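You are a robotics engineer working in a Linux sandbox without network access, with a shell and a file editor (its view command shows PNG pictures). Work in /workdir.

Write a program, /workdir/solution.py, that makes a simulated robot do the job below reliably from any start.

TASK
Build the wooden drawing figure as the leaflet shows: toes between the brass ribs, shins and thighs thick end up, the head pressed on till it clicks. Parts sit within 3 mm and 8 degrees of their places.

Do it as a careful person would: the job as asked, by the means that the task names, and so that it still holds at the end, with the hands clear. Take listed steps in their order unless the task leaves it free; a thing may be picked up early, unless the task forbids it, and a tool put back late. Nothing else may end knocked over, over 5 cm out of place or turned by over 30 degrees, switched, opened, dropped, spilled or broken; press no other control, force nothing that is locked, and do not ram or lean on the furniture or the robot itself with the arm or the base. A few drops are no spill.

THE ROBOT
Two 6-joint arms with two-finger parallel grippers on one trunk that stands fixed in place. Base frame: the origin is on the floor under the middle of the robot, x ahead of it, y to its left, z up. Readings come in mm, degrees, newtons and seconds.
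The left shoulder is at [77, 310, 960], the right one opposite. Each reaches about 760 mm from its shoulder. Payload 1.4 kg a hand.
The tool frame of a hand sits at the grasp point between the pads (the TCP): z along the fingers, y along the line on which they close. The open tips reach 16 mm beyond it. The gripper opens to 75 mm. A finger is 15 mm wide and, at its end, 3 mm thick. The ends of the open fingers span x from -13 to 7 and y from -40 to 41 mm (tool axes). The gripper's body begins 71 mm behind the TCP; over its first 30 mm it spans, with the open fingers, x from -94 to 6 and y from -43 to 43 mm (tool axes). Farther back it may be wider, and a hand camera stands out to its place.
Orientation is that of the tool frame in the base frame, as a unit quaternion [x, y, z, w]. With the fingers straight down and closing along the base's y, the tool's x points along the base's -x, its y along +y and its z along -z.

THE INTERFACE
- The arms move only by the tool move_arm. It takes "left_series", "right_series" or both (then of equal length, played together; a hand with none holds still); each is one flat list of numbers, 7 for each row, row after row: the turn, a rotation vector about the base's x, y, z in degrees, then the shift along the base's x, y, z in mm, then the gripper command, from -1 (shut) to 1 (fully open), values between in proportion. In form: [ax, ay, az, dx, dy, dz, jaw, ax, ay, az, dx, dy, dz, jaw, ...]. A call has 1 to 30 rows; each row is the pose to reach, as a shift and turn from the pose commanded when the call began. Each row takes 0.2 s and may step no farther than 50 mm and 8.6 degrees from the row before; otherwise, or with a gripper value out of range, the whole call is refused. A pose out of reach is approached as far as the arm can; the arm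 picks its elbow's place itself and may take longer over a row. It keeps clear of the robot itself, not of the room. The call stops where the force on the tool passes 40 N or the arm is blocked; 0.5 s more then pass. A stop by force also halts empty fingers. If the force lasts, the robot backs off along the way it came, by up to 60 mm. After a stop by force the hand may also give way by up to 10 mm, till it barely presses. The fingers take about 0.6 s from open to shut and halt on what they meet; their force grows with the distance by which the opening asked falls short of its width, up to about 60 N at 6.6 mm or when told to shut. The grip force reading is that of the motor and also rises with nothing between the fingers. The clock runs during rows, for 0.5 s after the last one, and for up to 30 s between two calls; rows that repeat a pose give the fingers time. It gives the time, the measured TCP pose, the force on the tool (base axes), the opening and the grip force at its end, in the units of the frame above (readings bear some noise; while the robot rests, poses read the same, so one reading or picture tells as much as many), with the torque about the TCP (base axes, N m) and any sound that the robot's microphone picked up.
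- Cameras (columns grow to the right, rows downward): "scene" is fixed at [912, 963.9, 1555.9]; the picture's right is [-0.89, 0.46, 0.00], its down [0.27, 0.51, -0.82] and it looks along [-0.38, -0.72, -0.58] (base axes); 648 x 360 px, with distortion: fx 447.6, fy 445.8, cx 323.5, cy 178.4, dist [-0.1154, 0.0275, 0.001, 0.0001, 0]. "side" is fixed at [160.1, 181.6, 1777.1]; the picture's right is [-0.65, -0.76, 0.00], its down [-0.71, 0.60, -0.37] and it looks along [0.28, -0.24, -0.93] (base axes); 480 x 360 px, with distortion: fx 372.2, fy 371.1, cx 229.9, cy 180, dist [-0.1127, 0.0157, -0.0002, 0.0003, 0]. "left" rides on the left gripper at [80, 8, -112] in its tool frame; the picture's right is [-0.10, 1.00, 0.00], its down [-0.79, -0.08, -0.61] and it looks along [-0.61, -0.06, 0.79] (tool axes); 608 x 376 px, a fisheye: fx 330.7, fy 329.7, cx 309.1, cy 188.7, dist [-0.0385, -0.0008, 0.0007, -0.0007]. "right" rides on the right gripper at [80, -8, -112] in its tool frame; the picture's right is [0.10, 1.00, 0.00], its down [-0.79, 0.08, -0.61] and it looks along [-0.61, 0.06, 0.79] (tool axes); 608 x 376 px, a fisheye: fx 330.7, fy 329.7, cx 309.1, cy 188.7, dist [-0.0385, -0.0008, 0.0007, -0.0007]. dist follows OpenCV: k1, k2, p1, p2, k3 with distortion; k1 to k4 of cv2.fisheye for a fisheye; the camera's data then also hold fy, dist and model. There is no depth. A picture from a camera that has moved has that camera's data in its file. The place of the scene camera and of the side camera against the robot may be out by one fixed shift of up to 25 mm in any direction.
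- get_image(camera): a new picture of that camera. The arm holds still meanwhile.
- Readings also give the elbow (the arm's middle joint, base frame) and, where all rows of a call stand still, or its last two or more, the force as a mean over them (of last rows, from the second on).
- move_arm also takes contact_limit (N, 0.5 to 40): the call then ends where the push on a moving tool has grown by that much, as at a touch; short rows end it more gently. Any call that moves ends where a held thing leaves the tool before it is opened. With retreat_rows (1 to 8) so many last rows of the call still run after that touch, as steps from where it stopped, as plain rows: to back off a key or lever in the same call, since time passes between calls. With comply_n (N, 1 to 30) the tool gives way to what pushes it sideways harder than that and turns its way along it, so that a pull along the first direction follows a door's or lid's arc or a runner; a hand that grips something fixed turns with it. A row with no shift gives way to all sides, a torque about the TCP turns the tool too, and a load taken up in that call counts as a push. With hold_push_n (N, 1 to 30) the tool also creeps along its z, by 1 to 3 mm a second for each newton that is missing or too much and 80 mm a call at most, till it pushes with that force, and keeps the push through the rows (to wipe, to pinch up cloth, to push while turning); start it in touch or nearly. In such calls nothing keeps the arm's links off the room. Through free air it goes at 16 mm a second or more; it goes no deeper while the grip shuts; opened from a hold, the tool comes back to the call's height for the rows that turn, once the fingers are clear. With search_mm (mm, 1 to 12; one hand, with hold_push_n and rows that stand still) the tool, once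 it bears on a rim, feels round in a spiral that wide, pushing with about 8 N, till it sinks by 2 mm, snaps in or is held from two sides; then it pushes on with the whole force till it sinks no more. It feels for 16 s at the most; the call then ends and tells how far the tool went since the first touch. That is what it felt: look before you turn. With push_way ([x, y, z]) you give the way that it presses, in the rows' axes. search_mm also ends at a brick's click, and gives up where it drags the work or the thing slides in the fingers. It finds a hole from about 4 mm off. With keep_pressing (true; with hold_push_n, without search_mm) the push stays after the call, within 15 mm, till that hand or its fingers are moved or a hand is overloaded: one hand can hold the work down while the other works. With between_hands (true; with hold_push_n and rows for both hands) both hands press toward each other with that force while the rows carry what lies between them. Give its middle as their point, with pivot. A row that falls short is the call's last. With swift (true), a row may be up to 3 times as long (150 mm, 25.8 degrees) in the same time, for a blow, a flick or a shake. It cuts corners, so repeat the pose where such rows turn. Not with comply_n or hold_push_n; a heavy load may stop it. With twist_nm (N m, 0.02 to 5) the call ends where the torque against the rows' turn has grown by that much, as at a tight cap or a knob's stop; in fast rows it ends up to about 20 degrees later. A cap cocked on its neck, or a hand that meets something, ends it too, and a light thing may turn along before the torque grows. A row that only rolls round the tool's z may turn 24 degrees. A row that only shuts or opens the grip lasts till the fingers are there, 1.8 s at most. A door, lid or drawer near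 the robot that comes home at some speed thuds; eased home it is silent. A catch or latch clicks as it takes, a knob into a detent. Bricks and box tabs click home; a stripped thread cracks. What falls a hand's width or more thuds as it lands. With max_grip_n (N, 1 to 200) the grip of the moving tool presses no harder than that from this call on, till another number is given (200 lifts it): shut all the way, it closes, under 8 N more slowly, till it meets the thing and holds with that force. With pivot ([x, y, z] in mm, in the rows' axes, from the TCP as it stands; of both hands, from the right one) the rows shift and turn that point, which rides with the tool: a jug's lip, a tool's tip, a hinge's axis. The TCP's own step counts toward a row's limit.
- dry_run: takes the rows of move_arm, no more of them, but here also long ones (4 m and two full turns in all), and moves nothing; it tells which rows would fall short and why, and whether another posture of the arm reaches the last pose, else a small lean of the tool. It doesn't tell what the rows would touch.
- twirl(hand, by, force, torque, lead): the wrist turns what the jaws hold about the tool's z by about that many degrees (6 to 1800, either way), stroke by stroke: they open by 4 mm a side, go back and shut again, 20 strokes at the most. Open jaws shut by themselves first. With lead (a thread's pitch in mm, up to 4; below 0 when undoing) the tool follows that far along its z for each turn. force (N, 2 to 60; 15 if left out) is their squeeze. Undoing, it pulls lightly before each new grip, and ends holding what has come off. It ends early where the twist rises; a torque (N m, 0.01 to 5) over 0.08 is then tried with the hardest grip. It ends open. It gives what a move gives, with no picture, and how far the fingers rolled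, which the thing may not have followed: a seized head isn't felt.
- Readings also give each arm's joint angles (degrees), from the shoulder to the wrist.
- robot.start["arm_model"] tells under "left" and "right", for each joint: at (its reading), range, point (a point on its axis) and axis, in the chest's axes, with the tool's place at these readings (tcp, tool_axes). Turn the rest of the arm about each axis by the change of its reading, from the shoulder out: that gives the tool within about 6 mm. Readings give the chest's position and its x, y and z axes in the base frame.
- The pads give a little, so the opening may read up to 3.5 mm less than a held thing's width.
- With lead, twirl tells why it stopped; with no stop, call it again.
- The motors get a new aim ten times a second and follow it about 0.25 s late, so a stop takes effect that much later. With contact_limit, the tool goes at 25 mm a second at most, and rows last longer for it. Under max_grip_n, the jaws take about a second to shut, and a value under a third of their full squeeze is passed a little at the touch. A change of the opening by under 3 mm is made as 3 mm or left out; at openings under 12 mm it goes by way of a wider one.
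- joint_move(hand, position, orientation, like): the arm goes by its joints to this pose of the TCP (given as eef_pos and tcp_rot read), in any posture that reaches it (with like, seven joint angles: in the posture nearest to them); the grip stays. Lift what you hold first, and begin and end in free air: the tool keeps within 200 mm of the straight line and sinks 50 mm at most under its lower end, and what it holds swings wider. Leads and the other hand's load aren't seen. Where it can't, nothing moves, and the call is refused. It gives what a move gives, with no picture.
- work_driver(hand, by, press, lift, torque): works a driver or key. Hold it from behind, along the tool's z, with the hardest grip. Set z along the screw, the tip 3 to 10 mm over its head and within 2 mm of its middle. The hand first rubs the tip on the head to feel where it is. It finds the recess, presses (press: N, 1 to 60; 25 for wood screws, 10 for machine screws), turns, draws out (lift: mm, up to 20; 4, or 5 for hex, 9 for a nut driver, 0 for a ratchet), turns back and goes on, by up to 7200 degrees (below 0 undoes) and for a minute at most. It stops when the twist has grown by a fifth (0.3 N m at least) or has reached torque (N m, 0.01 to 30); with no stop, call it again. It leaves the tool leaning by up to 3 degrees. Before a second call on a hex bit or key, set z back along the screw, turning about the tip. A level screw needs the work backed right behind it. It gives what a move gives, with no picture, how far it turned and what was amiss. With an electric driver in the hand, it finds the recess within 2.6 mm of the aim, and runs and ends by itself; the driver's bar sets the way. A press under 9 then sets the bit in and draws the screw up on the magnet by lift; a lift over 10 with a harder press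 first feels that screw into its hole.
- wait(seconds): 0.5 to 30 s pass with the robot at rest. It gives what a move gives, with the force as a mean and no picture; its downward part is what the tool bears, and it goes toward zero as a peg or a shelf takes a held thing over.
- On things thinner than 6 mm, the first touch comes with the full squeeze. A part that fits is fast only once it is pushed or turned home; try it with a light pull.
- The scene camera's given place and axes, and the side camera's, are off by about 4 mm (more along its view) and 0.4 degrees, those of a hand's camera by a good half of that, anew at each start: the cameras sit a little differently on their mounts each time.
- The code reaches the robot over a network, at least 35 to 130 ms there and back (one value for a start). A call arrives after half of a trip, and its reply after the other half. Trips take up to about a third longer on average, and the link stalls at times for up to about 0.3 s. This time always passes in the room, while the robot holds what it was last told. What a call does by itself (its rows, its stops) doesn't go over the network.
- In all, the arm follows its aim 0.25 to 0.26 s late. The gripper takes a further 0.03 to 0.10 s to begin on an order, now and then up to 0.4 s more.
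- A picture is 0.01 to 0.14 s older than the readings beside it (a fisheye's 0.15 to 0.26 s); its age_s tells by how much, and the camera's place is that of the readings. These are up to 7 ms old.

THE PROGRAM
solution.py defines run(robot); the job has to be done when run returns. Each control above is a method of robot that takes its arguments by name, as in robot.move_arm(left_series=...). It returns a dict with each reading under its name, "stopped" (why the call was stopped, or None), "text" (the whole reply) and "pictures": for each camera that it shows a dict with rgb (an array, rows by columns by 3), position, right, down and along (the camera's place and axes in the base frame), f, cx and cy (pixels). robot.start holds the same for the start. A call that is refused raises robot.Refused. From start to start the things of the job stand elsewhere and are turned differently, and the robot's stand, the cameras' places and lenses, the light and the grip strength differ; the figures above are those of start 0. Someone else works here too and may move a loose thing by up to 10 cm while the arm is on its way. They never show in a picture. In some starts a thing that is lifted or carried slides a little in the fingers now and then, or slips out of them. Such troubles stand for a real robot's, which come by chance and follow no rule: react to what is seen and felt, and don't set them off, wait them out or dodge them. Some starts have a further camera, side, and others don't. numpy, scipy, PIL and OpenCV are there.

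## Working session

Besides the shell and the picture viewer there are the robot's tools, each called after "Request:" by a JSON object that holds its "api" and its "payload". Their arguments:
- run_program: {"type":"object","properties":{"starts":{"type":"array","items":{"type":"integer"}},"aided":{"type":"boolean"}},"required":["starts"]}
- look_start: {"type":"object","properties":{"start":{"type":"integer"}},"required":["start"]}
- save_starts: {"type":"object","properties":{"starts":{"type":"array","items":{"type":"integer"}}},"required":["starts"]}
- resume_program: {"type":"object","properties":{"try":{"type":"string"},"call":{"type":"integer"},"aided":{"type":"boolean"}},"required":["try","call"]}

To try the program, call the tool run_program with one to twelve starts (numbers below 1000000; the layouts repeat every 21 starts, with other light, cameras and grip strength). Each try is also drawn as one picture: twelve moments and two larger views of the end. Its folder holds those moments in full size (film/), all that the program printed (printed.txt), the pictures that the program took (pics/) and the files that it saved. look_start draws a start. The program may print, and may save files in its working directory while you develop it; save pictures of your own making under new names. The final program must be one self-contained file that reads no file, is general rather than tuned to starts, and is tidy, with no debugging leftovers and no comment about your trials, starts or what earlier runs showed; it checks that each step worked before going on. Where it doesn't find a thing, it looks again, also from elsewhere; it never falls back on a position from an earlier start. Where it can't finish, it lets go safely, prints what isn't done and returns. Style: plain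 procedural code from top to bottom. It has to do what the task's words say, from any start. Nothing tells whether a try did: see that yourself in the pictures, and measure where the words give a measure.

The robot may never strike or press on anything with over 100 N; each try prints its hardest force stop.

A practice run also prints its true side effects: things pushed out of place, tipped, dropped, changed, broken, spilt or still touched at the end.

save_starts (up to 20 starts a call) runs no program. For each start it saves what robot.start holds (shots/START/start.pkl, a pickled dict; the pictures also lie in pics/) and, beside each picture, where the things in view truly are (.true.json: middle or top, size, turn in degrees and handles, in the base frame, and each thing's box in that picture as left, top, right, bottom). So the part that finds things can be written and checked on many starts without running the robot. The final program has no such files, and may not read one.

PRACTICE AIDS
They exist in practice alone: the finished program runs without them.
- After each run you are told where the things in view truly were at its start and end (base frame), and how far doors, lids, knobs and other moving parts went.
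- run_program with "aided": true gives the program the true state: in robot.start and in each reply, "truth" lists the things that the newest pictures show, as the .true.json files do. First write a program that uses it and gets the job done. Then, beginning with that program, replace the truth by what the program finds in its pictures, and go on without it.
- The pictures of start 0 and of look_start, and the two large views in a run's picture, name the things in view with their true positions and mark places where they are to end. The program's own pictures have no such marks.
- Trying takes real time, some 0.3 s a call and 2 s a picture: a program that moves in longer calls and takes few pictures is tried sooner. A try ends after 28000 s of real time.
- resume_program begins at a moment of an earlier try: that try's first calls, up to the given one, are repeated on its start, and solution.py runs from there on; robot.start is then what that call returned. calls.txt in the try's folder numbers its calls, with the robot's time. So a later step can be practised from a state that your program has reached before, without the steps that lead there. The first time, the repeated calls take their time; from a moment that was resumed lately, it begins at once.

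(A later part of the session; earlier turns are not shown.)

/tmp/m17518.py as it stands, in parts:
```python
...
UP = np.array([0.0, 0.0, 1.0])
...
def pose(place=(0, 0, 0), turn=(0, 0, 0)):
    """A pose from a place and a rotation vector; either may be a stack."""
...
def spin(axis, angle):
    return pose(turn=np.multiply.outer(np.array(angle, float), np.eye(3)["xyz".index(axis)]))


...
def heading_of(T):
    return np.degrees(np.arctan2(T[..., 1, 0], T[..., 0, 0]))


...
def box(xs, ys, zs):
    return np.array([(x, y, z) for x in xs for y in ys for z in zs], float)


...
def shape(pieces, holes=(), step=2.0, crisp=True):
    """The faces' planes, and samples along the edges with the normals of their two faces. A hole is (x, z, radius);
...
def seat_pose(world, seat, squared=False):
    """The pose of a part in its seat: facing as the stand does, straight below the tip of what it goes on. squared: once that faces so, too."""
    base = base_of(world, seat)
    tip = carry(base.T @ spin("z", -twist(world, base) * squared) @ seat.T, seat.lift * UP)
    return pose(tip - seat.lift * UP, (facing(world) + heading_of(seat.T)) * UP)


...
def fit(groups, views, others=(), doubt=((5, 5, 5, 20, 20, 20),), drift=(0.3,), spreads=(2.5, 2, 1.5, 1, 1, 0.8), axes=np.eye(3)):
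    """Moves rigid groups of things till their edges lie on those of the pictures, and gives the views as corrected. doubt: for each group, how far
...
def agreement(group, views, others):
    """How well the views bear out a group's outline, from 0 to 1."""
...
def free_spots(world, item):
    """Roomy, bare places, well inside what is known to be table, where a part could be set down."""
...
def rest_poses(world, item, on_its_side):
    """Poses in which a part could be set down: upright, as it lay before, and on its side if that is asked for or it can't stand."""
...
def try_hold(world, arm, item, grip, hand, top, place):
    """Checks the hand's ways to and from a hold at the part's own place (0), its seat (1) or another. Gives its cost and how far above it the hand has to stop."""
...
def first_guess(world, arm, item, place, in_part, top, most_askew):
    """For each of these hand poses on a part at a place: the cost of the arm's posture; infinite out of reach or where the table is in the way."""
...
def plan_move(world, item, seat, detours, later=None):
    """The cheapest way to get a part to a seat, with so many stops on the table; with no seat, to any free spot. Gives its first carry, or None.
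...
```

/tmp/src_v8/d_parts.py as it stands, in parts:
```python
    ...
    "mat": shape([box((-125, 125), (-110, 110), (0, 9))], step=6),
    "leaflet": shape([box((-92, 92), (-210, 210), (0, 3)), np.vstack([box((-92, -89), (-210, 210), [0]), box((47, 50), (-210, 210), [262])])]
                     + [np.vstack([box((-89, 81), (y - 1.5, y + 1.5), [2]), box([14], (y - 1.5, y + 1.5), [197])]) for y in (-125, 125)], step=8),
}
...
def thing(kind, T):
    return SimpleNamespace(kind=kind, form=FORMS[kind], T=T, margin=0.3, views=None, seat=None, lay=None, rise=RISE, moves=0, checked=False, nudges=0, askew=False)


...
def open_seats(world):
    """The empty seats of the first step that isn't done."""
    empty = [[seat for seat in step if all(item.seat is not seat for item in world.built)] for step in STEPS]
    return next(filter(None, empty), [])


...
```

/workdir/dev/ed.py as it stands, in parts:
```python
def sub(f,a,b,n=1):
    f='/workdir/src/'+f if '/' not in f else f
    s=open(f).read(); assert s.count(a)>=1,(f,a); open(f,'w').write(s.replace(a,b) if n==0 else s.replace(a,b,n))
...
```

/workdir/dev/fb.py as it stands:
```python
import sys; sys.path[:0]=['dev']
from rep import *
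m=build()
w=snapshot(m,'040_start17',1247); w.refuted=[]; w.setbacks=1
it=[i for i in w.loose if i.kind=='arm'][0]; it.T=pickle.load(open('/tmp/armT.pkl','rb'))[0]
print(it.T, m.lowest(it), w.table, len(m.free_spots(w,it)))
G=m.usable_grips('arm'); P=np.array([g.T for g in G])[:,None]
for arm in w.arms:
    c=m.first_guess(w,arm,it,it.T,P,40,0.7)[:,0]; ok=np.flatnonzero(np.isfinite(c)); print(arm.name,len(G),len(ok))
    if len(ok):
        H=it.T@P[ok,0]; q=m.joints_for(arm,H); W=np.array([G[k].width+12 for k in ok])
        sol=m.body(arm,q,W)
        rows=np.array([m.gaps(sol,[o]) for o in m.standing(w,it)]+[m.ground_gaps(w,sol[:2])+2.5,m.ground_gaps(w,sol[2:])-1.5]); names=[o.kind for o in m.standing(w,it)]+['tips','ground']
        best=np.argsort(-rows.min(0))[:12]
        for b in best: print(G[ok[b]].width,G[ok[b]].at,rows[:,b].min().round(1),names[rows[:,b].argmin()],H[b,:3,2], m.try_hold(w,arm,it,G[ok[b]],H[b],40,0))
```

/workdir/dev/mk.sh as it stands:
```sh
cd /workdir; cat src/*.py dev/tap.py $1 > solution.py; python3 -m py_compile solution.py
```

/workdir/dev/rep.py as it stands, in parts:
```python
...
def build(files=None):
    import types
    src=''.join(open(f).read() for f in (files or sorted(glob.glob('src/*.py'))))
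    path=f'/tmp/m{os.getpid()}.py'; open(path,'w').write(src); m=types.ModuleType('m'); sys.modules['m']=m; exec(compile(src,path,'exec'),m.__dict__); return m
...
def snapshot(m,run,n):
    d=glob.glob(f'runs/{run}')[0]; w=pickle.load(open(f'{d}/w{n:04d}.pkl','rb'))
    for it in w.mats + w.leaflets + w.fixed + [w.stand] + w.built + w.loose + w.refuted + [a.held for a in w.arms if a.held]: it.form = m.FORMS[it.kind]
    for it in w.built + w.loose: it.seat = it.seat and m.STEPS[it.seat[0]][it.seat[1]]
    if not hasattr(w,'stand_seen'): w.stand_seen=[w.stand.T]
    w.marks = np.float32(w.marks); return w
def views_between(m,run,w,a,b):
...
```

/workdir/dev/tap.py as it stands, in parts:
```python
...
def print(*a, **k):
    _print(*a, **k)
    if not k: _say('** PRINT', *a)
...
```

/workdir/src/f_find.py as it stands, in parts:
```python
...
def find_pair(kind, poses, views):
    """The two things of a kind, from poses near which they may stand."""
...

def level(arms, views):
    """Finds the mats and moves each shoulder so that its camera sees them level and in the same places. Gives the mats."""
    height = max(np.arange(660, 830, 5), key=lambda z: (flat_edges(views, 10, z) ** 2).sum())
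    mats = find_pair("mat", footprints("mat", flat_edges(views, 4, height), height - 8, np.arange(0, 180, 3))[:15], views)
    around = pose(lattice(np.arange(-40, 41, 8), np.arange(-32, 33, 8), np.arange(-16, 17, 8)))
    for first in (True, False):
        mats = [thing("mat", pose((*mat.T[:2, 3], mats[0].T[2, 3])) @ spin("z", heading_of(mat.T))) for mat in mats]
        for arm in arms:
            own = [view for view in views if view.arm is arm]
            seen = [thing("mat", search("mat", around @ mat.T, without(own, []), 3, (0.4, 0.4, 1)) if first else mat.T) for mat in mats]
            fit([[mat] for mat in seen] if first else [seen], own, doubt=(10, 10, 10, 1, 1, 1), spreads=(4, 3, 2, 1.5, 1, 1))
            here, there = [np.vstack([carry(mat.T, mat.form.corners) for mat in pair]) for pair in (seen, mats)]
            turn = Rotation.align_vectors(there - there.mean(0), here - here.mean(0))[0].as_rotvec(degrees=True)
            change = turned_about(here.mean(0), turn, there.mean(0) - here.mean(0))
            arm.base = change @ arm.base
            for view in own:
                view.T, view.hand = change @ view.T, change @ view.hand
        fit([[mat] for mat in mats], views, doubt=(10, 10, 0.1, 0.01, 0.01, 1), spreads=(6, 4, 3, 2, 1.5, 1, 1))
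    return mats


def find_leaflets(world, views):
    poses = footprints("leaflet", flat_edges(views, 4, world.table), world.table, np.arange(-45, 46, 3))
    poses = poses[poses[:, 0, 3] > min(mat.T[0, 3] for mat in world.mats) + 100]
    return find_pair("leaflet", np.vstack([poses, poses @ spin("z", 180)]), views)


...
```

View /tmp/v.png

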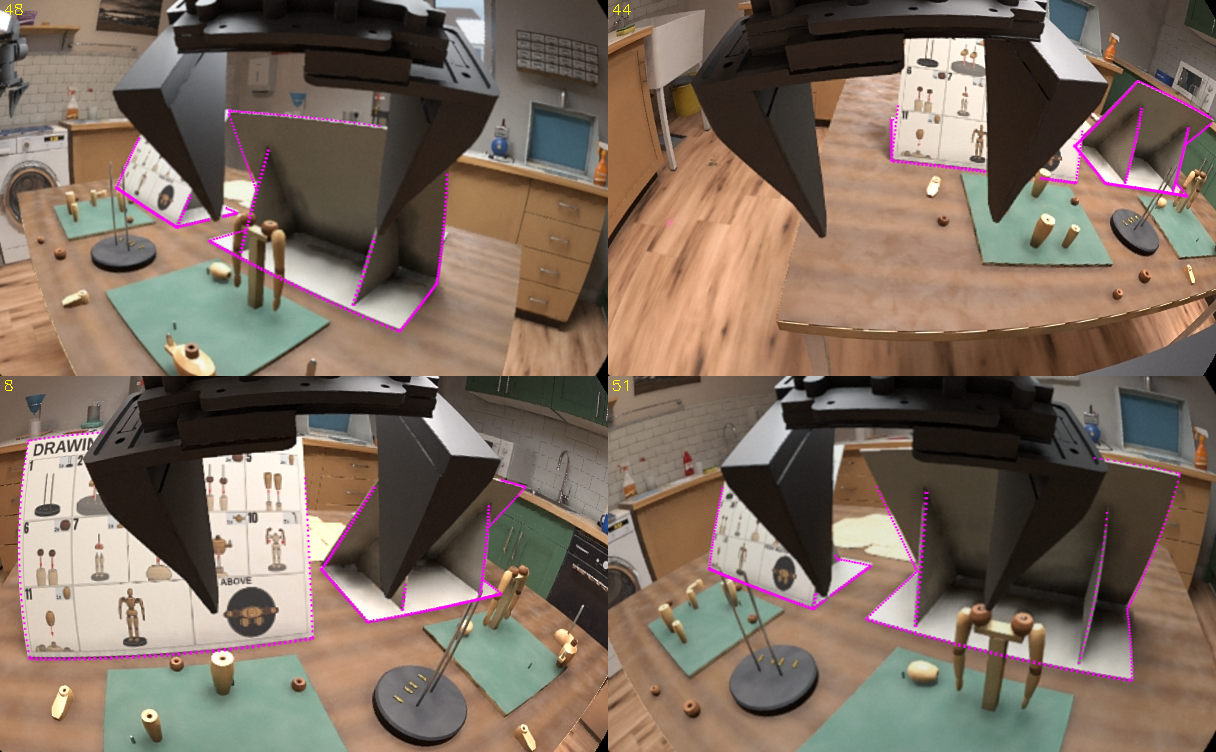

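```bash
cd /workdir && python3 - <<'E'
import sys; sys.path.insert(0,'dev')
from ed import *
sub('src/d_parts.py','''shape([box((-92, 92), (-210, 210), (0, 3)), np.vstack([box((-92, -89), (-210, 210), [0]), box((47, 50), (-210, 210), [262])])]
                     + [np.vstack([box((-89, 81), (y - 1.5, y + 1.5), [2]), box([14], (y - 1.5, y + 1.5), [197])])''','''shape([box((-92, 92), (-210, 210), (0, 0.5)), np.vstack([box((-92, -89), (-210, 210), [0]), box((58, 61), (-210, 210), [269])])]
                     + [np.vstack([box((-89, 81), (y - 1.5, y + 1.5), [2]), box([22], (y - 1.5, y + 1.5), [202])])''')
sub('src/f_find.py','''def level(arms, views):''','''def stood_at(height, items):
    return [thing(item.kind, pose((*item.T[:2, 3], height), heading_of(item.T) * UP)) for item in items]


def level(arms, views):''')
sub('src/f_find.py','''[thing("mat", pose((*mat.T[:2, 3], mats[0].T[2, 3])) @ spin("z", heading_of(mat.T))) for mat in mats]''','''stood_at(mats[0].T[2, 3], mats)''')
sub('src/f_find.py','''    return find_pair("leaflet", np.vstack([poses, poses @ spin("z", 180)]), views)''','''    leaflets = stood_at(world.table, find_pair("leaflet", np.vstack([poses, poses @ spin("z", 180)]), views))
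    fit([[leaflet] for leaflet in leaflets], views, doubt=(10, 10, 0.1, 0.01, 0.01, 1), drift=1, spreads=(4, 3, 2, 1.5, 1))
    return leaflets''')
E
cat > dev/lg.py <<'E'
import sys; sys.path[:0]=['dev']
from rep import *
m=build()
for d in sorted(glob.glob('runs/03[78]*')+glob.glob('runs/040*')):
    run=d[5:]; n=int(os.path.basename(sorted(glob.glob(f'runs/{run}/w*.pkl'))[0])[1:5]); w=snapshot(m,run,n)
    V=views_between(m,run,w,1,n); L=m.find_leaflets(w,V)
    print(run,[(l.T[:2,3].round().tolist(),round(m.heading_of(l.T)),round(m.agreement([l],V,[]),2)) for l in L],[(l.T[:2,3].round().tolist()) for l in w.leaflets],flush=True)
    if run=='040_start17': pickle.dump([l.T for l in L],open('/tmp/leaf.pkl','wb'))
E
python3 dev/lg.py; sed -i 's/^G=m.usable/w.leaflets=[m.thing("leaflet",T) for T in pickle.load(open("\/tmp\/leaf.pkl","rb"))]\nG=m.usable/' dev/fb.py; cat >> dev/fb.py <<'E'
for d in range(3):
    t=time.time(); p=m.plan_move(w,it,m.open_seats(w)[0],d); print(d,p and (p.arm.name,p.cost,p.grip.width),time.time()-t)
E
python3 dev/fb.py
```

```text
037_start0 [([737.0, -319.0], -180, np.float64(0.51)), ([744.0, 161.0], -2, np.float64(0.54))] [[734.0, -316.0], [736.0, 160.0]]
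037_start10 [([746.0, -322.0], 180, np.float64(0.49)), ([753.0, 229.0], 0, np.float64(0.5))] [[743.0, -318.0], [745.0, 226.0]]
037_start5 [([744.0, -310.0], -179, np.float64(0.5)), ([728.0, 229.0], -2, np.float64(0.52))] [[723.0, 226.0], [740.0, -306.0]]
037_start7 [([782.0, -268.0], -180, np.float64(0.49)), ([770.0, 185.0], -2, np.float64(0.52))] [[762.0, 183.0], [780.0, -268.0]]
037_start9 [([695.0, -329.0], 180, np.float64(0.48)), ([699.0, 148.0], 1, np.float64(0.55))] [[691.0, 149.0], [693.0, -324.0]]
038_start11 [([690.0, -281.0], 179, np.float64(0.48)), ([705.0, 185.0], -3, np.float64(0.49))] [[689.0, -278.0], [698.0, 184.0]]
038_start14 [([740.0, -232.0], 180, np.float64(0.55)), ([740.0, 285.0], 0, np.float64(0.58))] [[734.0, 281.0], [736.0, -230.0]]
038_start18 [([790.0, -61.0], -179, np.float64(0.46)), ([769.0, 468.0], -1, np.float64(0.5))] [[783.0, -60.0], [758.0, 457.0]]
038_start19 [([789.0, -173.0], 180, np.float64(0.53)), ([800.0, 363.0], -3, np.float64(0.52))] [[793.0, 358.0], [784.0, -172.0]]
038_start20 [([733.0, -231.0], 180, np.float64(0.52)), ([731.0, 233.0], -1, np.float64(0.54))] [[724.0, 232.0], [729.0, -230.0]]
040_start1 [([678.0, -229.0], 179, np.float64(0.5)), ([676.0, 329.0], -3, np.float64(0.53))] [[676.0, -228.0], [671.0, 323.0]]
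040_start11 [([689.0, -283.0], 179, np.float64(0.49)), ([710.0, 183.0], -4, np.float64(0.5))] [[703.0, 182.0], [687.0, -280.0]]
040_start16 [([694.0, -269.0], -180, np.float64(0.51)), ([699.0, 259.0], -2, np.float64(0.54))] [[691.0, -267.0], [691.0, 254.0]]
040_start17 [([740.0, -232.0], 180, np.float64(0.53)), ([728.0, 296.0], -1, np.float64(0.57))] [[736.0, -228.0], [720.0, 291.0]]
040_start19 [([788.0, -174.0], 180, np.float64(0.53)), ([801.0, 362.0], -3, np.float64(0.52))] [[793.0, 356.0], [783.0, -173.0]]
[[  -0.83   -0.03    0.56  681.29]
 [   0.56   -0.05    0.83 -211.27]
 [   0.      1.      0.06  735.57]
 [   0.      0.      0.      1.  ]] 723.173572351652 723.3704611883143 8
left 2426 0
right 2426 16
12.9 (1.2, 0, 12.5) 4.6 leaflet [ 0.39  0.39 -0.84] (np.float64(0.3092120349743841), np.float64(0.0))
12.9 (1.2, 0, 12.5) 4.6 leaflet [ 0.45  0.45 -0.77] (np.float64(1.0879935778067158), np.float64(0.0))
12.9 (1.2, 0, 12.5) 2.3 holder [ 0.5  0.5 -0.7] (np.float64(inf), np.float64(40.0))
12.9 (0, 0, 10) 1.9 leaflet [ 0.39  0.39 -0.84] (np.float64(2.1471229908412894), np.float64(0.0))
12.9 (0, 0, 10) 1.9 leaflet [ 0.5  0.5 -0.7] (np.float64(inf), np.float64(40.0))
12.9 (0, 0, 10) 1.9 leaflet [ 0.45  0.45 -0.77] (np.float64(inf), np.float64(40.0))
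12.9 (1.2, 0, 12.5) 0.8 leaflet [ 0.37  0.64 -0.68] (np.float64(inf), np.float64(40.0))
12.9 (1.2, 0, 12.5) -1.2 ground [ 0.43  0.67 -0.6 ] (np.float64(inf), np.float64(40.0))
12.9 (1.2, 0, 12.5) -3.5 holder [ 0.59  0.3  -0.75] (np.float64(inf), np.float64(40.0))
12.9 (1.2, 0, 12.5) -4.4 holder [ 0.48  0.16 -0.86] (np.float64(inf), np.float64(40.0))
12.9 (1.2, 0, 12.5) -5.1 holder [ 0.54  0.23 -0.81] (np.float64(inf), np.float64(40.0))
12.9 (1.2, 0, 12.5) -5.1 holder [ 0.42  0.08 -0.9 ] (np.float64(inf), np.float64(40.0))
0 None 0.011492013931274414
1 None 0.2083897590637207
2 None 0.5398173332214355
```

```bash
cd /workdir && cat >> dev/fb.py <<'E'
seat=m.open_seats(w)[0]; S=m.seat_pose(w,seat); print(S)
R=m.rest_poses(w,it,True); print(len(R),np.array(m.free_spots(w,it)))
for arm in w.arms:
    c=m.first_guess(w,arm,it,S,P,seat.lift+14,0.7)[:,0]; ok=np.flatnonzero(np.isfinite(c))
    good=[k for k in ok if np.isfinite(m.try_hold(w,arm,it,G[k],S@G[k].T,seat.lift+14,1)[0])]
    print(arm.name,'seat',len(ok),len(good))
    D=np.array([np.r_[G[k].width,G[k].T[:3,2],G[k].T[:3,1]] for k in good]); print(np.unique(D.round(1),axis=0)[::max(1,len(good)//40)])
    C=np.array([m.first_guess(w,arm,it,T,P,40,0.5)[:,0] for T in R]); print('rest',np.isfinite(C).any(0).sum(), 'both',np.isfinite(C[:,good]).any(0).sum())
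    c0=m.first_guess(w,arm,it,it.T,P,40,0.7)[:,0]; print('start&rest',np.isfinite(C[:,np.isfinite(c0)]).sum(0))
E
python3 dev/fb.py | tail -n +22
```

```text
[[  0.32   0.95   0.   475.92]
 [ -0.95   0.32   0.   -29.69]
 [  0.     0.     1.   953.64]
 [  0.     0.     0.     1.  ]]
300 [[ 326.    122.    723.37]
 [ 434.    182.    732.37]
 [ 434.   -166.    732.37]
 [ 434.    266.    732.37]
 [ 518.    182.    732.37]
 [ 434.   -262.    732.37]
 [ 338.    -46.    723.37]
 [ 518.    266.    732.37]]
left seat 166 47
[[12.9 -0.1  0.7 -0.7  0.9  0.3  0.2]
 [12.9 -0.1  0.8 -0.6  0.9  0.3  0.2]
 [12.9 -0.1  0.8 -0.5  0.9  0.3  0.2]
 [12.9 -0.1  0.9 -0.4  0.9  0.3  0.2]
 [12.9 -0.   0.6 -0.8  0.9  0.3  0.2]
 [12.9  0.   1.  -0.2 -1.   0.  -0.2]
 [12.9  0.   1.  -0.1 -1.   0.  -0.2]
 [12.9  0.   1.   0.  -1.   0.  -0.2]
 [12.9  0.1  0.5 -0.9  0.9  0.3  0.2]
 [12.9  0.1  0.7 -0.7  1.  -0.   0.2]
 [12.9  0.2  0.7 -0.7  1.  -0.   0.2]
 [21.6  0.5  0.2 -0.9 -0.4  0.9  0. ]
 [21.6  0.5  0.2 -0.8 -0.4  0.9  0. ]
 [21.6  0.6  0.  -0.8  0.   1.   0. ]
 [21.6  0.6  0.3 -0.7 -0.4  0.9  0. ]
 [21.6  0.7  0.  -0.7  0.   1.   0. ]
 [21.6  0.8  0.  -0.6  0.   1.   0. ]
 [21.6  0.9  0.  -0.5  0.   1.   0. ]
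 [21.6  0.9  0.  -0.4  0.   1.   0. ]
 [21.6  1.   0.  -0.3  0.   1.   0. ]]
rest 1087 both 13
start&rest []
right seat 137 81
[[12.9 -1.   0.3 -0.1 -0.3 -1.  -0.1]
 [12.9 -0.9  0.3 -0.4  0.3  1.   0.1]
 [12.9 -0.9  0.3 -0.3  0.3  1.   0.1]
 [12.9 -0.9  0.5 -0.1 -0.5 -0.9 -0.1]
 [12.9 -0.8  0.2 -0.6  0.3  1.   0.1]
 [12.9 -0.8  0.5 -0.4 -0.5 -0.9 -0.1]
 [12.9 -0.8  0.5 -0.2 -0.5 -0.9 -0.1]
 [12.9 -0.7  0.7 -0.2 -0.7 -0.7 -0.1]
 [12.9 -0.7  0.7 -0.  -0.7 -0.7 -0.1]
 [12.9 -0.6  0.2 -0.7  0.3  1.   0.1]
 [12.9 -0.5  0.2 -0.9  0.3  1.   0.1]
 [12.9 -0.5  0.9 -0.1 -0.8 -0.5 -0.2]
 [12.9 -0.4  0.2 -0.9  0.3  1.   0.1]
 [12.9 -0.3  1.  -0.1 -0.9 -0.3 -0.2]
 [12.9 -0.2  1.  -0.2 -0.9 -0.3 -0.2]
 [12.9  0.   1.  -0.1 -1.   0.  -0.2]]
rest 1081 both 78
start&rest [27 31 33 33 32 31 33 33 35 35 34 34 32 31 31 32]
```

```bash
cd /workdir && cat >> dev/fb.py <<'E'
print('----')
th=m.try_hold
def t2(world,arm,item,grip,hand,top,place):
    r=th(world,arm,item,grip,hand,top,place); print('  try',arm.name,place,grip.width,grip.T[:3,2],r); return r
m.try_hold=t2
print(m.plan_move(w,it,seat,1)); print('none seat'); print(m.plan_move(w,it,None,0) is not None)
print([ (G[k].passes) for k in good])
E
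python3 dev/fb.py | sed -n '/^----/,$p' | head -50
```

```text
----
None
none seat
  try right 0 12.9 [-0.12 -0.81  0.58] (np.float64(inf), np.float64(40.0))
  try right 0 12.9 [-0.12 -0.81  0.58] (np.float64(1.0879935778067158), np.float64(0.0))
  try right 0 12.9 [-0.1  -0.87  0.49] (np.float64(2.1471229908412894), np.float64(0.0))
  try right 0 12.9 [-0.14 -0.74  0.65] (np.float64(inf), np.float64(40.0))
  try right 0 12.9 [-0.1  -0.87  0.49] (np.float64(0.3092120349743841), np.float64(0.0))
  try right 209 12.9 [-0.12 -0.81  0.58] (np.float64(0.0), np.float64(0.0))
True
[np.int64(92), np.int64(160), np.int64(160), np.int64(160), np.int64(160), np.int64(160), np.int64(160), np.int64(160), np.int64(160), np.int64(160), np.int64(160), np.int64(160), np.int64(160), np.int64(160), np.int64(160), np.int64(160), np.int64(160), np.int64(160), np.int64(160), np.int64(160), np.int64(160), np.int64(160), np.int64(160), np.int64(160), np.int64(160), np.int64(160), np.int64(160), np.int64(160), np.int64(160), np.int64(160), np.int64(160), np.int64(160), np.int64(160), np.int64(160), np.int64(160), np.int64(160), np.int64(160), np.int64(160), np.int64(160), np.int64(160), np.int64(160), np.int64(160), np.int64(160), np.int64(160), np.int64(160), np.int64(160), np.int64(160), np.int64(160), np.int64(160), np.int64(160), np.int64(160), np.int64(160), np.int64(160), np.int64(160), np.int64(160), np.int64(160), np.int64(160), np.int64(160), np.int64(160), np.int64(160), np.int64(160), np.int64(160), np.int64(160), np.int64(160), np.int64(160), np.int64(160), np.int64(160), np.int64(160), np.int64(160), np.int64(160), np.int64(160), np.int64(160), np.int64(160), np.int64(160), np.int64(160), np.int64(160), np.int64(160), np.int64(160), np.int64(160), np.int64(160), np.int64(160)]
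```

```bash
cd /workdir && sh dev/mk.sh && rm -rf /tmp/src_v9 && cp -r src /tmp/src_v9 && python3 -m py_compile solution.py; df -h /workdir | tail -1; du -sh runs
```

```text
/dev/vda        252G   11G   71G  13% /
6.7G	runs
```

Request:
{"api": "run_program", "payload": {"starts": [44,45,46,48,50]}}

```text
start 44: the program ran to its end; ended at 2826 s after 1215 calls; force stops 0; side effects: none; picture: runs/041_start44/film.png
truly, at the start (base frame, mm): figure stand middle [517.0, -97.0, 817.0], turned 175.0 degrees; wooden foot middle [404.0, -133.0, 738.0], turned 150.0 degrees; wooden foot middle [606.0, 197.0, 747.0], turned 51.0 degrees; wooden shin middle [460.0, 85.0, 759.0], turned -90.0 degrees; wooden shin middle [528.0, 193.0, 759.0], turned 28.0 degrees; small joint ball middle [524.0, 307.0, 736.0], turned 97.0 degrees; small joint ball middle [565.0, 135.0, 745.0], turned -166.0 degrees; wooden thigh middle [600.0, 85.0, 766.0], turned -90.0 degrees; wooden thigh middle [460.0, 145.0, 766.0], turned -90.0 degrees; small joint ball middle [627.0, 271.0, 736.0], turned 25.0 degrees; small joint ball middle [368.0, 169.0, 736.0], turned -141.0 degrees; wooden pelvis middle [442.0, -200.0, 781.0], turned -2.0 degrees; large waist ball middle [336.0, -350.0, 738.0], turned 144.0 degrees; wooden chest middle [462.0, -320.0, 768.0], turned 101.0 degrees; wooden arm middle [536.0, -454.0, 811.0], turned -98.0 degrees; wooden arm middle [543.0, -399.0, 811.0], turned 82.0 degrees
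truly, at the end (base frame, mm): figure stand middle [556.0, -181.0, 817.0], turned 175.0 degrees; wooden foot middle [540.0, -166.0, 756.0], turned 176.0 degrees; wooden foot middle [575.0, -169.0, 756.0], turned 172.0 degrees; wooden shin middle [537.0, -179.0, 784.0], turned -125.0 degrees; wooden shin middle [573.0, -182.0, 784.0], turned 82.0 degrees; small joint ball middle [537.0, -179.0, 878.0], turned -166.0 degrees; small joint ball middle [537.0, -180.0, 811.0], turned 161.0 degrees; wooden thigh middle [573.0, -183.0, 845.0], turned -124.0 degrees; wooden thigh middle [538.0, -179.0, 845.0], turned -128.0 degrees; small joint ball middle [574.0, -183.0, 878.0], turned -49.0 degrees; small joint ball middle [574.0, -182.0, 811.0], turned 157.0 degrees; wooden pelvis middle [556.0, -181.0, 935.0], turned -6.0 degrees; large waist ball middle [556.0, -181.0, 920.0], turned -131.0 degrees; wooden chest middle [556.0, -181.0, 957.0], turned 174.0 degrees; wooden arm middle [604.0, -185.0, 916.0], turned -6.0 degrees; wooden arm middle [508.0, -176.0, 916.0], turned 174.0 degrees
The figure is built.

start 45: the program ran to its end; ended at 2841 s after 1233 calls; force stops 0; side effects: none; picture: runs/041_start45/film.png
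truly, at the start (base frame, mm): figure stand middle [486.0, -14.0, 817.0], turned -21.0 degrees; wooden foot middle [423.0, 196.0, 747.0], turned 28.0 degrees; wooden foot middle [495.0, 380.0, 738.0], turned -157.0 degrees; wooden shin middle [360.0, 185.0, 759.0], turned -90.0 degrees; wooden shin middle [430.0, 305.0, 759.0], turned -90.0 degrees; small joint ball middle [295.0, -51.0, 736.0], turned 19.0 degrees; small joint ball middle [312.0, 26.0, 736.0], turned 39.0 degrees; wooden thigh middle [500.0, 185.0, 766.0], turned -90.0 degrees; wooden thigh middle [346.0, 260.0, 766.0], turned 41.0 degrees; small joint ball middle [572.0, 130.0, 736.0], turned 111.0 degrees; small joint ball middle [280.0, 191.0, 736.0], turned -16.0 degrees; wooden pelvis middle [381.0, -256.0, 790.0], turned 10.0 degrees; large waist ball middle [414.0, -355.0, 747.0], turned -140.0 degrees; wooden chest middle [335.0, -324.0, 768.0], turned -33.0 degrees; wooden arm middle [484.0, -355.0, 811.0], turned -103.0 degrees; wooden arm middle [497.0, -302.0, 811.0], turned 77.0 degrees
truly, at the end (base frame, mm): figure stand middle [486.0, -14.0, 817.0], turned -21.0 degrees; wooden foot middle [465.0, -20.0, 756.0], turned -19.0 degrees; wooden foot middle [498.0, -34.0, 756.0], turned -19.0 degrees; wooden shin middle [470.0, -8.0, 784.0], turned -99.0 degrees; wooden shin middle [503.0, -20.0, 784.0], turned -138.0 degrees; small joint ball middle [503.0, -21.0, 878.0], turned 115.0 degrees; small joint ball middle [469.0, -7.0, 878.0], turned 22.0 degrees; wooden thigh middle [470.0, -8.0, 845.0], turned -72.0 degrees; wooden thigh middle [503.0, -21.0, 845.0], turned -49.0 degrees; small joint ball middle [470.0, -7.0, 811.0], turned 101.0 degrees; small joint ball middle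 [503.0, -20.0, 811.0], turned -14.0 degrees; wooden pelvis middle [486.0, -14.0, 935.0], turned 159.0 degrees; large waist ball middle [486.0, -14.0, 920.0], turned -155.0 degrees; wooden chest middle [486.0, -15.0, 957.0], turned -20.0 degrees; wooden arm middle [441.0, 2.0, 916.0], turned 160.0 degrees; wooden arm middle [531.0, -32.0, 916.0], turned -20.0 degrees
Setback: the left arm finds no free way
Setback: the left arm finds no free way
Setback: the left arm finds no free way
Setback: the head has moved
Setback: the head isn't where it was
The figure is built.

start 46: the program ran to its end; ended at 732 s after 354 calls; force stops 0; side effects: none; picture: runs/041_start46/film.png
truly, at the start (base frame, mm): figure stand middle [465.0, -86.0, 817.0], turned -116.0 degrees; wooden foot middle [282.0, -224.0, 738.0], turned -43.0 degrees; wooden foot middle [452.0, 33.0, 742.0], turned 91.0 degrees; wooden shin middle [361.0, 144.0, 759.0], turned -93.0 degrees; wooden shin middle [447.0, 243.0, 759.0], turned 11.0 degrees; small joint ball middle [469.0, 86.0, 745.0], turned 8.0 degrees; small joint ball middle [415.0, 318.0, 739.0], turned 137.0 degrees; wooden thigh middle [500.0, 136.0, 766.0], turned -93.0 degrees; wooden thigh middle [364.0, 204.0, 766.0], turned -93.0 degrees; small joint ball middle [341.0, -66.0, 736.0], turned 70.0 degrees; small joint ball middle [327.0, 135.0, 745.0], turned -85.0 degrees; wooden pelvis middle [279.0, -370.0, 781.0], turned -172.0 degrees; large waist ball middle [294.0, -152.0, 738.0], turned -124.0 degrees; wooden chest middle [362.0, -382.0, 768.0], turned 118.0 degrees; wooden arm middle [490.0, -382.0, 811.0], turned -90.0 degrees; wooden arm middle [490.0, -328.0, 811.0], turned 90.0 degrees
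truly, at the end (base frame, mm): figure stand middle [465.0, -86.0, 817.0], turned -116.0 degrees; wooden foot middle [445.0, -96.0, 756.0], turned -113.0 degrees; wooden foot middle [452.0, 33.0, 742.0], turned 91.0 degrees; wooden shin middle [361.0, 144.0, 759.0], turned -93.0 degrees; wooden shin middle [447.0, 243.0, 759.0], turned 11.0 degrees; small joint ball middle [469.0, 86.0, 745.0], turned 8.0 degrees; small joint ball middle [415.0, 318.0, 739.0], turned 137.0 degrees; wooden thigh middle [500.0, 136.0, 766.0], turned -93.0 degrees; wooden thigh middle [364.0, 204.0, 766.0], turned -93.0 degrees; small joint ball middle [341.0, -66.0, 736.0], turned 70.0 degrees; small joint ball middle [327.0, 135.0, 745.0], turned -85.0 degrees; wooden pelvis middle [279.0, -370.0, 781.0], turned -172.0 degrees; large waist ball middle [294.0, -152.0, 738.0], turned -124.0 degrees; wooden chest middle [362.0, -382.0, 768.0], turned 118.0 degrees; wooden arm middle [490.0, -382.0, 811.0], turned -90.0 degrees; wooden arm middle [490.0, -328.0, 811.0], turned 90.0 degrees
Setback: no grip gets a foot to its place
Setback: no grip gets a foot to its place
Setback: no grip gets a foot to its place
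Setback: no grip gets a foot to its place
Setback: no grip gets a foot to its place
Setback: no grip gets a foot to its place
Setback: no grip gets a foot to its place
Setback: no grip gets a foot to its place
Setback: no grip gets a foot to its place
Not done: foot, shin, shin, ball, ball, thigh, thigh, ball, ball, pelvis, waist, chest, arm, arm, head not in place.

start 48: the program ran to its end; ended at 2765 s after 1140 calls; force stops 0; side effects: none; picture: runs/041_start48/film.png
truly, at the start (base frame, mm): figure stand middle [477.0, -118.0, 817.0], turned -63.0 degrees; wooden foot middle [337.0, -35.0, 738.0], turned -122.0 degrees; wooden foot middle [346.0, 205.0, 738.0], turned 97.0 degrees; wooden shin middle [410.0, 85.0, 759.0], turned -90.0 degrees; wooden shin middle [480.0, 205.0, 759.0], turned -90.0 degrees; small joint ball middle [433.0, 224.0, 745.0], turned -169.0 degrees; small joint ball middle [480.0, 286.0, 736.0], turned -27.0 degrees; wooden thigh middle [550.0, 85.0, 766.0], turned -90.0 degrees; wooden thigh middle [429.0, 136.0, 766.0], turned 31.0 degrees; small joint ball middle [538.0, 149.0, 745.0], turned -113.0 degrees; small joint ball middle [586.0, 276.0, 736.0], turned -118.0 degrees; wooden pelvis middle [335.0, -184.0, 781.0], turned -76.0 degrees; large waist ball middle [483.0, -406.0, 747.0], turned 129.0 degrees; wooden chest middle [337.0, -382.0, 759.0], turned 116.0 degrees; wooden arm middle [552.0, -485.0, 811.0], turned -98.0 degrees; wooden arm middle [559.0, -431.0, 811.0], turned 82.0 degrees
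truly, at the end (base frame, mm): figure stand middle [476.0, -118.0, 817.0], turned -63.0 degrees; wooden foot middle [473.0, -140.0, 756.0], turned -63.0 degrees; wooden foot middle [456.0, -108.0, 756.0], turned -65.0 degrees; wooden shin middle [469.0, -102.0, 784.0], turned -170.0 degrees; wooden shin middle [485.0, -134.0, 784.0], turned -90.0 degrees; small joint ball middle [485.0, -133.0, 811.0], turned 160.0 degrees; small joint ball middle [467.0, -102.0, 878.0], turned -41.0 degrees; wooden thigh middle [485.0, -133.0, 845.0], turned -37.0 degrees; wooden thigh middle [469.0, -102.0, 845.0], turned -24.0 degrees; small joint ball middle [468.0, -102.0, 811.0], turned -145.0 degrees; small joint ball middle [485.0, -135.0, 878.0], turned -166.0 degrees; wooden pelvis middle [476.0, -118.0, 935.0], turned -63.0 degrees; large waist ball middle [475.0, -118.0, 920.0], turned -54.0 degrees; wooden chest middle [475.0, -118.0, 957.0], turned 117.0 degrees; wooden arm middle [497.0, -161.0, 916.0], turned -63.0 degrees; wooden arm middle [453.0, -75.0, 916.0], turned 118.0 degrees
Setback: the left arm was stopped
Setback: the left arm was stopped
The figure is built.

start 50: the program ran to its end; ended at 3540 s after 1621 calls; force stops 0; side effects: none; picture: runs/041_start50/film.png
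truly, at the start (base frame, mm): figure stand middle [473.0, -105.0, 817.0], turned 0.0 degrees; wooden foot middle [387.0, 260.0, 742.0], turned -88.0 degrees; wooden foot middle [334.0, -132.0, 738.0], turned -10.0 degrees; wooden shin middle [408.0, 95.0, 759.0], turned -91.0 degrees; wooden shin middle [481.0, 214.0, 759.0], turned -91.0 degrees; small joint ball middle [318.0, 28.0, 736.0], turned 80.0 degrees; small joint ball middle [380.0, -165.0, 736.0], turned 21.0 degrees; wooden thigh middle [548.0, 92.0, 766.0], turned -91.0 degrees; wooden thigh middle [409.0, 155.0, 766.0], turned -91.0 degrees; small joint ball middle [403.0, -206.0, 736.0], turned 170.0 degrees; small joint ball middle [619.0, 145.0, 736.0], turned 179.0 degrees; wooden pelvis middle [335.0, -292.0, 781.0], turned -58.0 degrees; large waist ball middle [472.0, -303.0, 747.0], turned -145.0 degrees; wooden chest middle [341.0, -403.0, 746.0], turned 80.0 degrees; wooden arm middle [560.0, -431.0, 811.0], turned -94.0 degrees; wooden arm middle [564.0, -376.0, 811.0], turned 86.0 degrees
truly, at the end (base frame, mm): figure stand middle [473.0, -105.0, 817.0], turned 0.0 degrees; wooden foot middle [456.0, -119.0, 756.0], turned -1.0 degrees; wooden foot middle [492.0, -120.0, 756.0], turned -1.0 degrees; wooden shin middle [456.0, -106.0, 784.0], turned -63.0 degrees; wooden shin middle [492.0, -105.0, 784.0], turned -122.0 degrees; small joint ball middle [492.0, -105.0, 878.0], turned 86.0 degrees; wooden thigh middle [455.0, -105.0, 845.0], turned -109.0 degrees; wooden thigh middle [492.0, -105.0, 845.0], turned -136.0 degrees; small joint ball middle [454.0, -105.0, 878.0], turned -131.0 degrees; small joint ball middle [492.0, -105.0, 811.0], turned -167.0 degrees; wooden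 pelvis middle [473.0, -106.0, 935.0], turned 0.0 degrees; large waist ball middle [473.0, -106.0, 920.0], turned -85.0 degrees; wooden chest middle [474.0, -106.0, 957.0], turned 179.0 degrees; wooden arm middle [522.0, -107.0, 916.0], turned -1.0 degrees; wooden arm middle [425.0, -105.0, 916.0], turned 179.0 degrees; wooden head middle [473.0, -106.0, 1005.0], turned -36.0 degrees
Setback: the left arm finds no free way
Setback: the arm binds in this grip
Setback: the arm binds in this grip
Setback: the head has moved
Setback: the head isn't where it was
Setback: no grip gets a head to its place
Setback: no grip gets a head to its place
Setback: no grip gets a head to its place
Setback: no grip gets a head to its place
Setback: the right arm finds no free way
Setback: the head isn't where it was
The figure is built.
```

```bash
cd /workdir; grep -vE "glide" runs/041_start46/trace.txt | cut -c1-330 | head -60; for s in 45 48 50; do echo == $s; grep -nE -B3 "PRINT|!!|TAPERR" runs/041_start$s/trace.txt | grep -v glide | cut -c1-220; done
```

```text
  89   find_stand stand conf 0.60 [459.3 -83.7 727.3] tilt 0.2 hd -115.4 [58, 67, 41, 37, 58, 61, 74, 0, 63, 63, 54, 58, 58, 49]
  89   find_stand stand conf 0.09 [0. 0. 0.] tilt 0.0 hd 0.0 [0, 0, 0, 0, 0, 0, 5, 0, 0, 0, 19, 5, 0, 0]
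  89   STOCK 28 [459.3 -83.7 727.3] -115 [('arm', 485, -319, 0), ('arm', 484, -387, 0), ('ball', 463, 89, 19), ('ball', 335, -64, 11), ('ball', 320, 138, 10), ('ball', 408, 321, 6), ('chest', 357, -380, 75), ('foot', 277, -221, 31), ('foot', 443, 39, 16), ('head', 485, -238, 25), ('pelvis', 274, -368, 51), ('shin', 354, 148, 31)
  89 == advance foot 2
  95   examine foot conf 0.67 [ 284.  -211.5  728.7] tilt 0.4 hd -41.9 [73, 60]
  95  take foot right pitch 12>12 w 18 stop 108 cost 5.0 seat [446.2 -98.2 764.7]
  99   reach_for foot conf 0.69 [ 283.9 -211.7  727.9] tilt 0.0 hd -42.0 [69]
 105   width 16.4
 105  thread foot right pitch 12 stop 108
 115   fit_figure stand conf 0.62 [458.9 -84.4 727.8] tilt 0.2 hd -115.8 [69, 53, 54]
 115   fit_hold foot conf 0.55 [ 450.  -100.   917.2] tilt 1.1 hd -116.0 [57, 49, 45]
 115   fit_hold foot conf 0.55 [ 450.1 -100.   917.2] tilt 1.1 hd -116.0 [57, 48, 45]
 115   in hand [ 1.1  0.4 -0.2] [0.9 0.9 0.4] off [-0.8 -0.4 14.3] [-0.2  1.1 -0.4]
 129   fit_figure stand conf 0.62 [458.9 -83.5 728.3] tilt 0.4 hd -117.0 [68, 54, 58]
 129   fit_hold foot conf 0.55 [451.4 -99.3 892.4] tilt 1.5 hd -116.3 [59, 44, 47]
 129   fit_hold foot conf 0.55 [451.4 -99.3 892.4] tilt 1.6 hd -116.4 [59, 44, 48]
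 129   in hand [-0.4 -0.2  0.7] [ 1.  -1.1  0.2] off [ -0.6  -0.6 -11.2] [-1.4 -0.4 -0.2]
 132    !! None heard: thud
 141   fit_figure stand conf 0.65 [459.  -82.2 728.5] tilt 0.2 hd -115.9 [59, 71]
 141   find_seated foot conf 0.67 [451.6 -97.4 746.4] tilt 1.6 hd -111.6 [73, 59]
 141   seated foot h 0.5 twist 4.4 base 0.1 crooked 0.99 facing -116.0
 141   SEAT foot
 141 == advance foot 1
 148   examine foot conf 0.48 [431.8  34.3 745.4] tilt 134.8 hd -94.9 [53, 43]
 148 ** PRINT Setback: no grip gets a foot to its place
 148 == recover
 151 == advance foot 1
 151 ** PRINT Setback: no grip gets a foot to its place
 151 == recover
 153 == advance foot 1
 153 ** PRINT Setback: no grip gets a foot to its place
 153 == recover
 243   find_stand stand conf 0.58 [459.2 -84.  727.8] tilt 0.0 hd -114.9 [56, 59, 56, 29, 57, 63, 72, 23, 0, 64, 53, 0, 57, 44]
 243   find_stand stand conf 0.57 [459.  -82.2 728.5] tilt 0.2 hd -115.9 [53, 62, 54, 31, 55, 64, 72, 30, 0, 66, 51, 0, 56, 41]
 243   STOCK 28 [459.  -82.2 728.5] -116 [('arm', 484, -319, 0), ('arm', 484, -387, 0), ('ball', 462, 89, 21), ('ball', 334, -64, 11), ('ball', 320, 138, 11), ('ball', 408, 321, 8), ('chest', 357, -380, 68), ('foot', 443, 39, 20), ('head', 484, -238, 25), ('pelvis', 274, -368, 46), ('shin', 354, 147, 33), ('shin', 441, 247, 28),
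 243 == advance foot 1
 249   examine foot conf 0.56 [432.2  33.7 744.5] tilt 141.5 hd -87.9 [58, 53]
 249 ** PRINT Setback: no grip gets a foot to its place
 249 == recover
 252 == advance foot 1
 252 ** PRINT Setback: no grip gets a foot to its place
 252 == recover
 254 == advance foot 1
 254 ** PRINT Setback: no grip gets a foot to its place
 254 == recover
 344   find_stand stand conf 0.58 [459.  -83.8 727.6] tilt 0.0 hd -115.3 [57, 57, 69, 62, 61, 62, 56, 0, 0, 61, 49, 59, 53, 54]
 344   find_stand stand conf 0.57 [459.  -82.2 728.5] tilt 0.2 hd -115.9 [54, 60, 54, 49, 59, 60, 53, 0, 0, 63, 48, 57, 52, 52]
 344   STOCK 28 [459.  -82.2 728.5] -116 [('arm', 484, -386, 0), ('arm', 484, -318, 0), ('ball', 462, 89, 18), ('ball', 334, -64, 12), ('ball', 321, 138, 11), ('ball', 407, 322, 7), ('chest', 356, -381, 70), ('foot', 443, 39, 15), ('head', 484, -237, 25), ('pelvis', 273, -368, 50), ('shin', 441, 247, 28), ('shin', 354, 147, 28),
 344 == advance foot 1
 350   examine foot conf 0.51 [432.8  33.2 744.5] tilt 140.6 hd -87.7 [49, 52]
 350 ** PRINT Setback: no grip gets a foot to its place
 350 == recover
 353 == advance foot 1
 353 ** PRINT Setback: no grip gets a foot to its place
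 353 == recover
 355 == advance foot 1
 355 ** PRINT Setback: no grip gets a foot to its place
 355 ** PRINT Not done: foot, shin, shin, ball, ball, thigh, thigh, ball, ball, pelvis, waist, chest, arm, arm, head not in place.
 355 mem 575
== 45
317: 640 ** PRINT Setback: the left arm finds no free way
318- 640 == recover
320: 643 ** PRINT Setback: the left arm finds no free way
321- 643 == recover
322: 645 ** PRINT Setback: the left arm finds no free way
--
572-1074 == advance head 1
573-1074  take head right pitch 12>90 w 26.8 stop 0 cost 1.4 seat [ 468.9  -19.5 1003.8]
574-1079   reach_for head conf 0.05 [ 498.8 -191.6  747.8] tilt 88.3 hd 124.6 [5]
575:1079 ** PRINT Setback: the head has moved
576-1079 == recover
577-1082 == advance head 1
578-1088   examine head conf 0.05 [ 530.6 -158.6  733.7] tilt 77.9 hd -30.7 [1, 8]
579:1088 ** PRINT Setback: the head isn't where it was
--
603-1206   fit_hold head conf 0.61 [478.3 -16.  985.5] tilt 1.0 hd 109.8 [58, 57, 60]
604-1206   in hand [ 0.  -0.1 -0.2] [-5.4 -0.2  1.5] off [0.5 0.7 2.7] [ 0.9  0.3 -0. ]
606:1208    !! stopped in row 14 (right hand): the arm was blocked; the commanded pose is now the measured one heard: snap / stopped in row 14 (right hand): the arm was blocked; the commanded pose is now the measured one
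--
617-1233   find_seated arm conf 0.52 [516.1 -31.7 957.2] tilt 4.4 hd -19.9 [46, 57]
618-1233   seated arm h 2.0 twist 1.6 base 0.6 crooked 0.23 facing -21.5
619-1233   SEAT arm
620:1234 ** PRINT The figure is built.
== 48
35: 144    !! None heard: thud
--
80: 217    !! None heard: thud
--
476: 930    !! None left hand out of reach, approached as far as the arm can: row 2 (row 2: the arm would meet the robot's body; short by 4.0 mm and 0.0 degrees)
477: 930 ** PRINT Setback: the left arm was stopped
--
480- 935 == advance arm 2
481- 935  thread arm right pitch -32 stop 0
482: 947    !! None left hand out of reach, approached as far as the arm can: row 3 (row 3: the arm would meet the robot's body; short by 19.0 mm and 3.0 degrees)
483: 947 ** PRINT Setback: the left arm was stopped
--
548-1064   fit_hold arm conf 0.53 [443.9 -87.6 961.8] tilt 0.1 hd 112.9 [55, 43, 50]
549-1064   in hand [ 1.1 -0.4  0.3] [-2.5  0.8  3.6] off [-0.2  0.5 -7.1] [-0.1 -0.  -4.3]
551:1067    !! None left hand out of reach, approached as far as the arm can: row 3 (row 3: joint 4 at its end (1 is at the shoulder); short by 7.0 mm and 0.0 degrees)
--
576-1111   fit_hold head conf 0.55 [ 465.  -123.9  982.6] tilt 3.1 hd 160.1 [56, 50, 50]
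577-1111   in hand [-0.7 -0.3  1.1] [-3.5 -1.4  1.3] off [0.7 0.5 2.8] [ 1.9  0.6 -0. ]
579:1113    !! stopped in row 14 (right hand): the arm was blocked; the commanded pose is now the measured one heard: snap / stopped in row 14 (right hand): the arm was blocked; the commanded pose is now the measured one
--
590-1140   find_seated arm conf 0.57 [ 482.2 -160.1  952.8] tilt 4.2 hd -63.5 [52, 63]
591-1140   seated arm h 1.6 twist -0.7 base -0.6 crooked 0.10 facing -62.8
592-1140   SEAT arm
593:1141 ** PRINT The figure is built.
== 50
164- 354   in hand [0.1 0.4 0.1] [2.6 3.9 0.6] off [-0.5  0.6 -8.8] [ 4.1  0.7 -0. ]
167: 357    !! None heard: thud
--
456: 865 ** PRINT Setback: the left arm finds no free way
--
581:1056 ** PRINT Setback: the arm binds in this grip
--
595:1079 ** PRINT Setback: the arm binds in this grip
--
635-1143 == advance head 1
636-1143  take head right pitch 37>-54 w 26.8 stop 0 cost 1.1 seat [ 467.  -117.7 1003.9]
637-1148   reach_for head conf 0.11 [ 586.1 -262.8  744.7] tilt 90.6 hd -44.1 [11]
638:1148 ** PRINT Setback: the head has moved
639-1148 == recover
640-1151 == advance head 1
641-1157   examine head conf 0.14 [ 574.2 -297.1  741.3] tilt 89.2 hd -165.6 [26, 1]
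642:1157 ** PRINT Setback: the head isn't where it was
--
646-1242   STOCK 26 [ 468.4 -111.   721.8] 0 [('head', 503, -180, 10)]
647-1242 == advance head 1
648-1248   examine head conf 0.64 [ 516.6 -171.8  736.4] tilt 91.6 hd -58.2 [65, 60]
649:1248 ** PRINT Setback: no grip gets a head to its place
--
653-1340   STOCK 28 [ 468.4 -111.   721.8] 0 [('head', 503, -180, 11)]
654-1340 == advance head 1
655-1347   examine head conf 0.69 [ 517.7 -171.3  736.5] tilt 91.3 hd -57.2 [62, 73]
656:1347 ** PRINT Setback: no grip gets a head to its place
657-1347 == recover
658-1350 == advance head 1
659:1350 ** PRINT Setback: no grip gets a head to its place
660-1350 == recover
661-1352 == advance head 1
662:1352 ** PRINT Setback: no grip gets a head to its place
--
676-1446   width 36.1
677-1446  set_down right [397.4  43.  750.3]
678:1446 ** PRINT Setback: the right arm finds no free way
--
685-1454 == advance head 1
686-1462   examine head conf 0.28 [332.6  17.  734.9] tilt 88.2 hd -43.4 [22, 31]
687:1462 ** PRINT Setback: the head isn't where it was
--
711-1592   fit_hold head conf 0.64 [ 467.8 -108.2  982.4] tilt 1.8 hd 32.7 [61, 62, 59]
712-1592   in hand [-0.3 -0.   0.1] [-2.2 -0.3  0.7] off [-0.2  0.   3. ] [ 0.6 -0.8  0. ]
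714:1594    !! stopped in row 14 (left hand): the arm was blocked; the commanded pose is now the measured one heard: snap / stopped in row 14 (left hand): the arm was blocked; the commanded pose is now the measured one
--
725-1621   find_seated arm conf 0.52 [ 428.2 -109.5  951.5] tilt 4.2 hd -179.5 [48, 55]
726-1621   seated arm h 1.9 twist 1.2 base -0.3 crooked 0.17 facing -0.6
727-1621   SEAT arm
728:1622 ** PRINT The figure is built.
```

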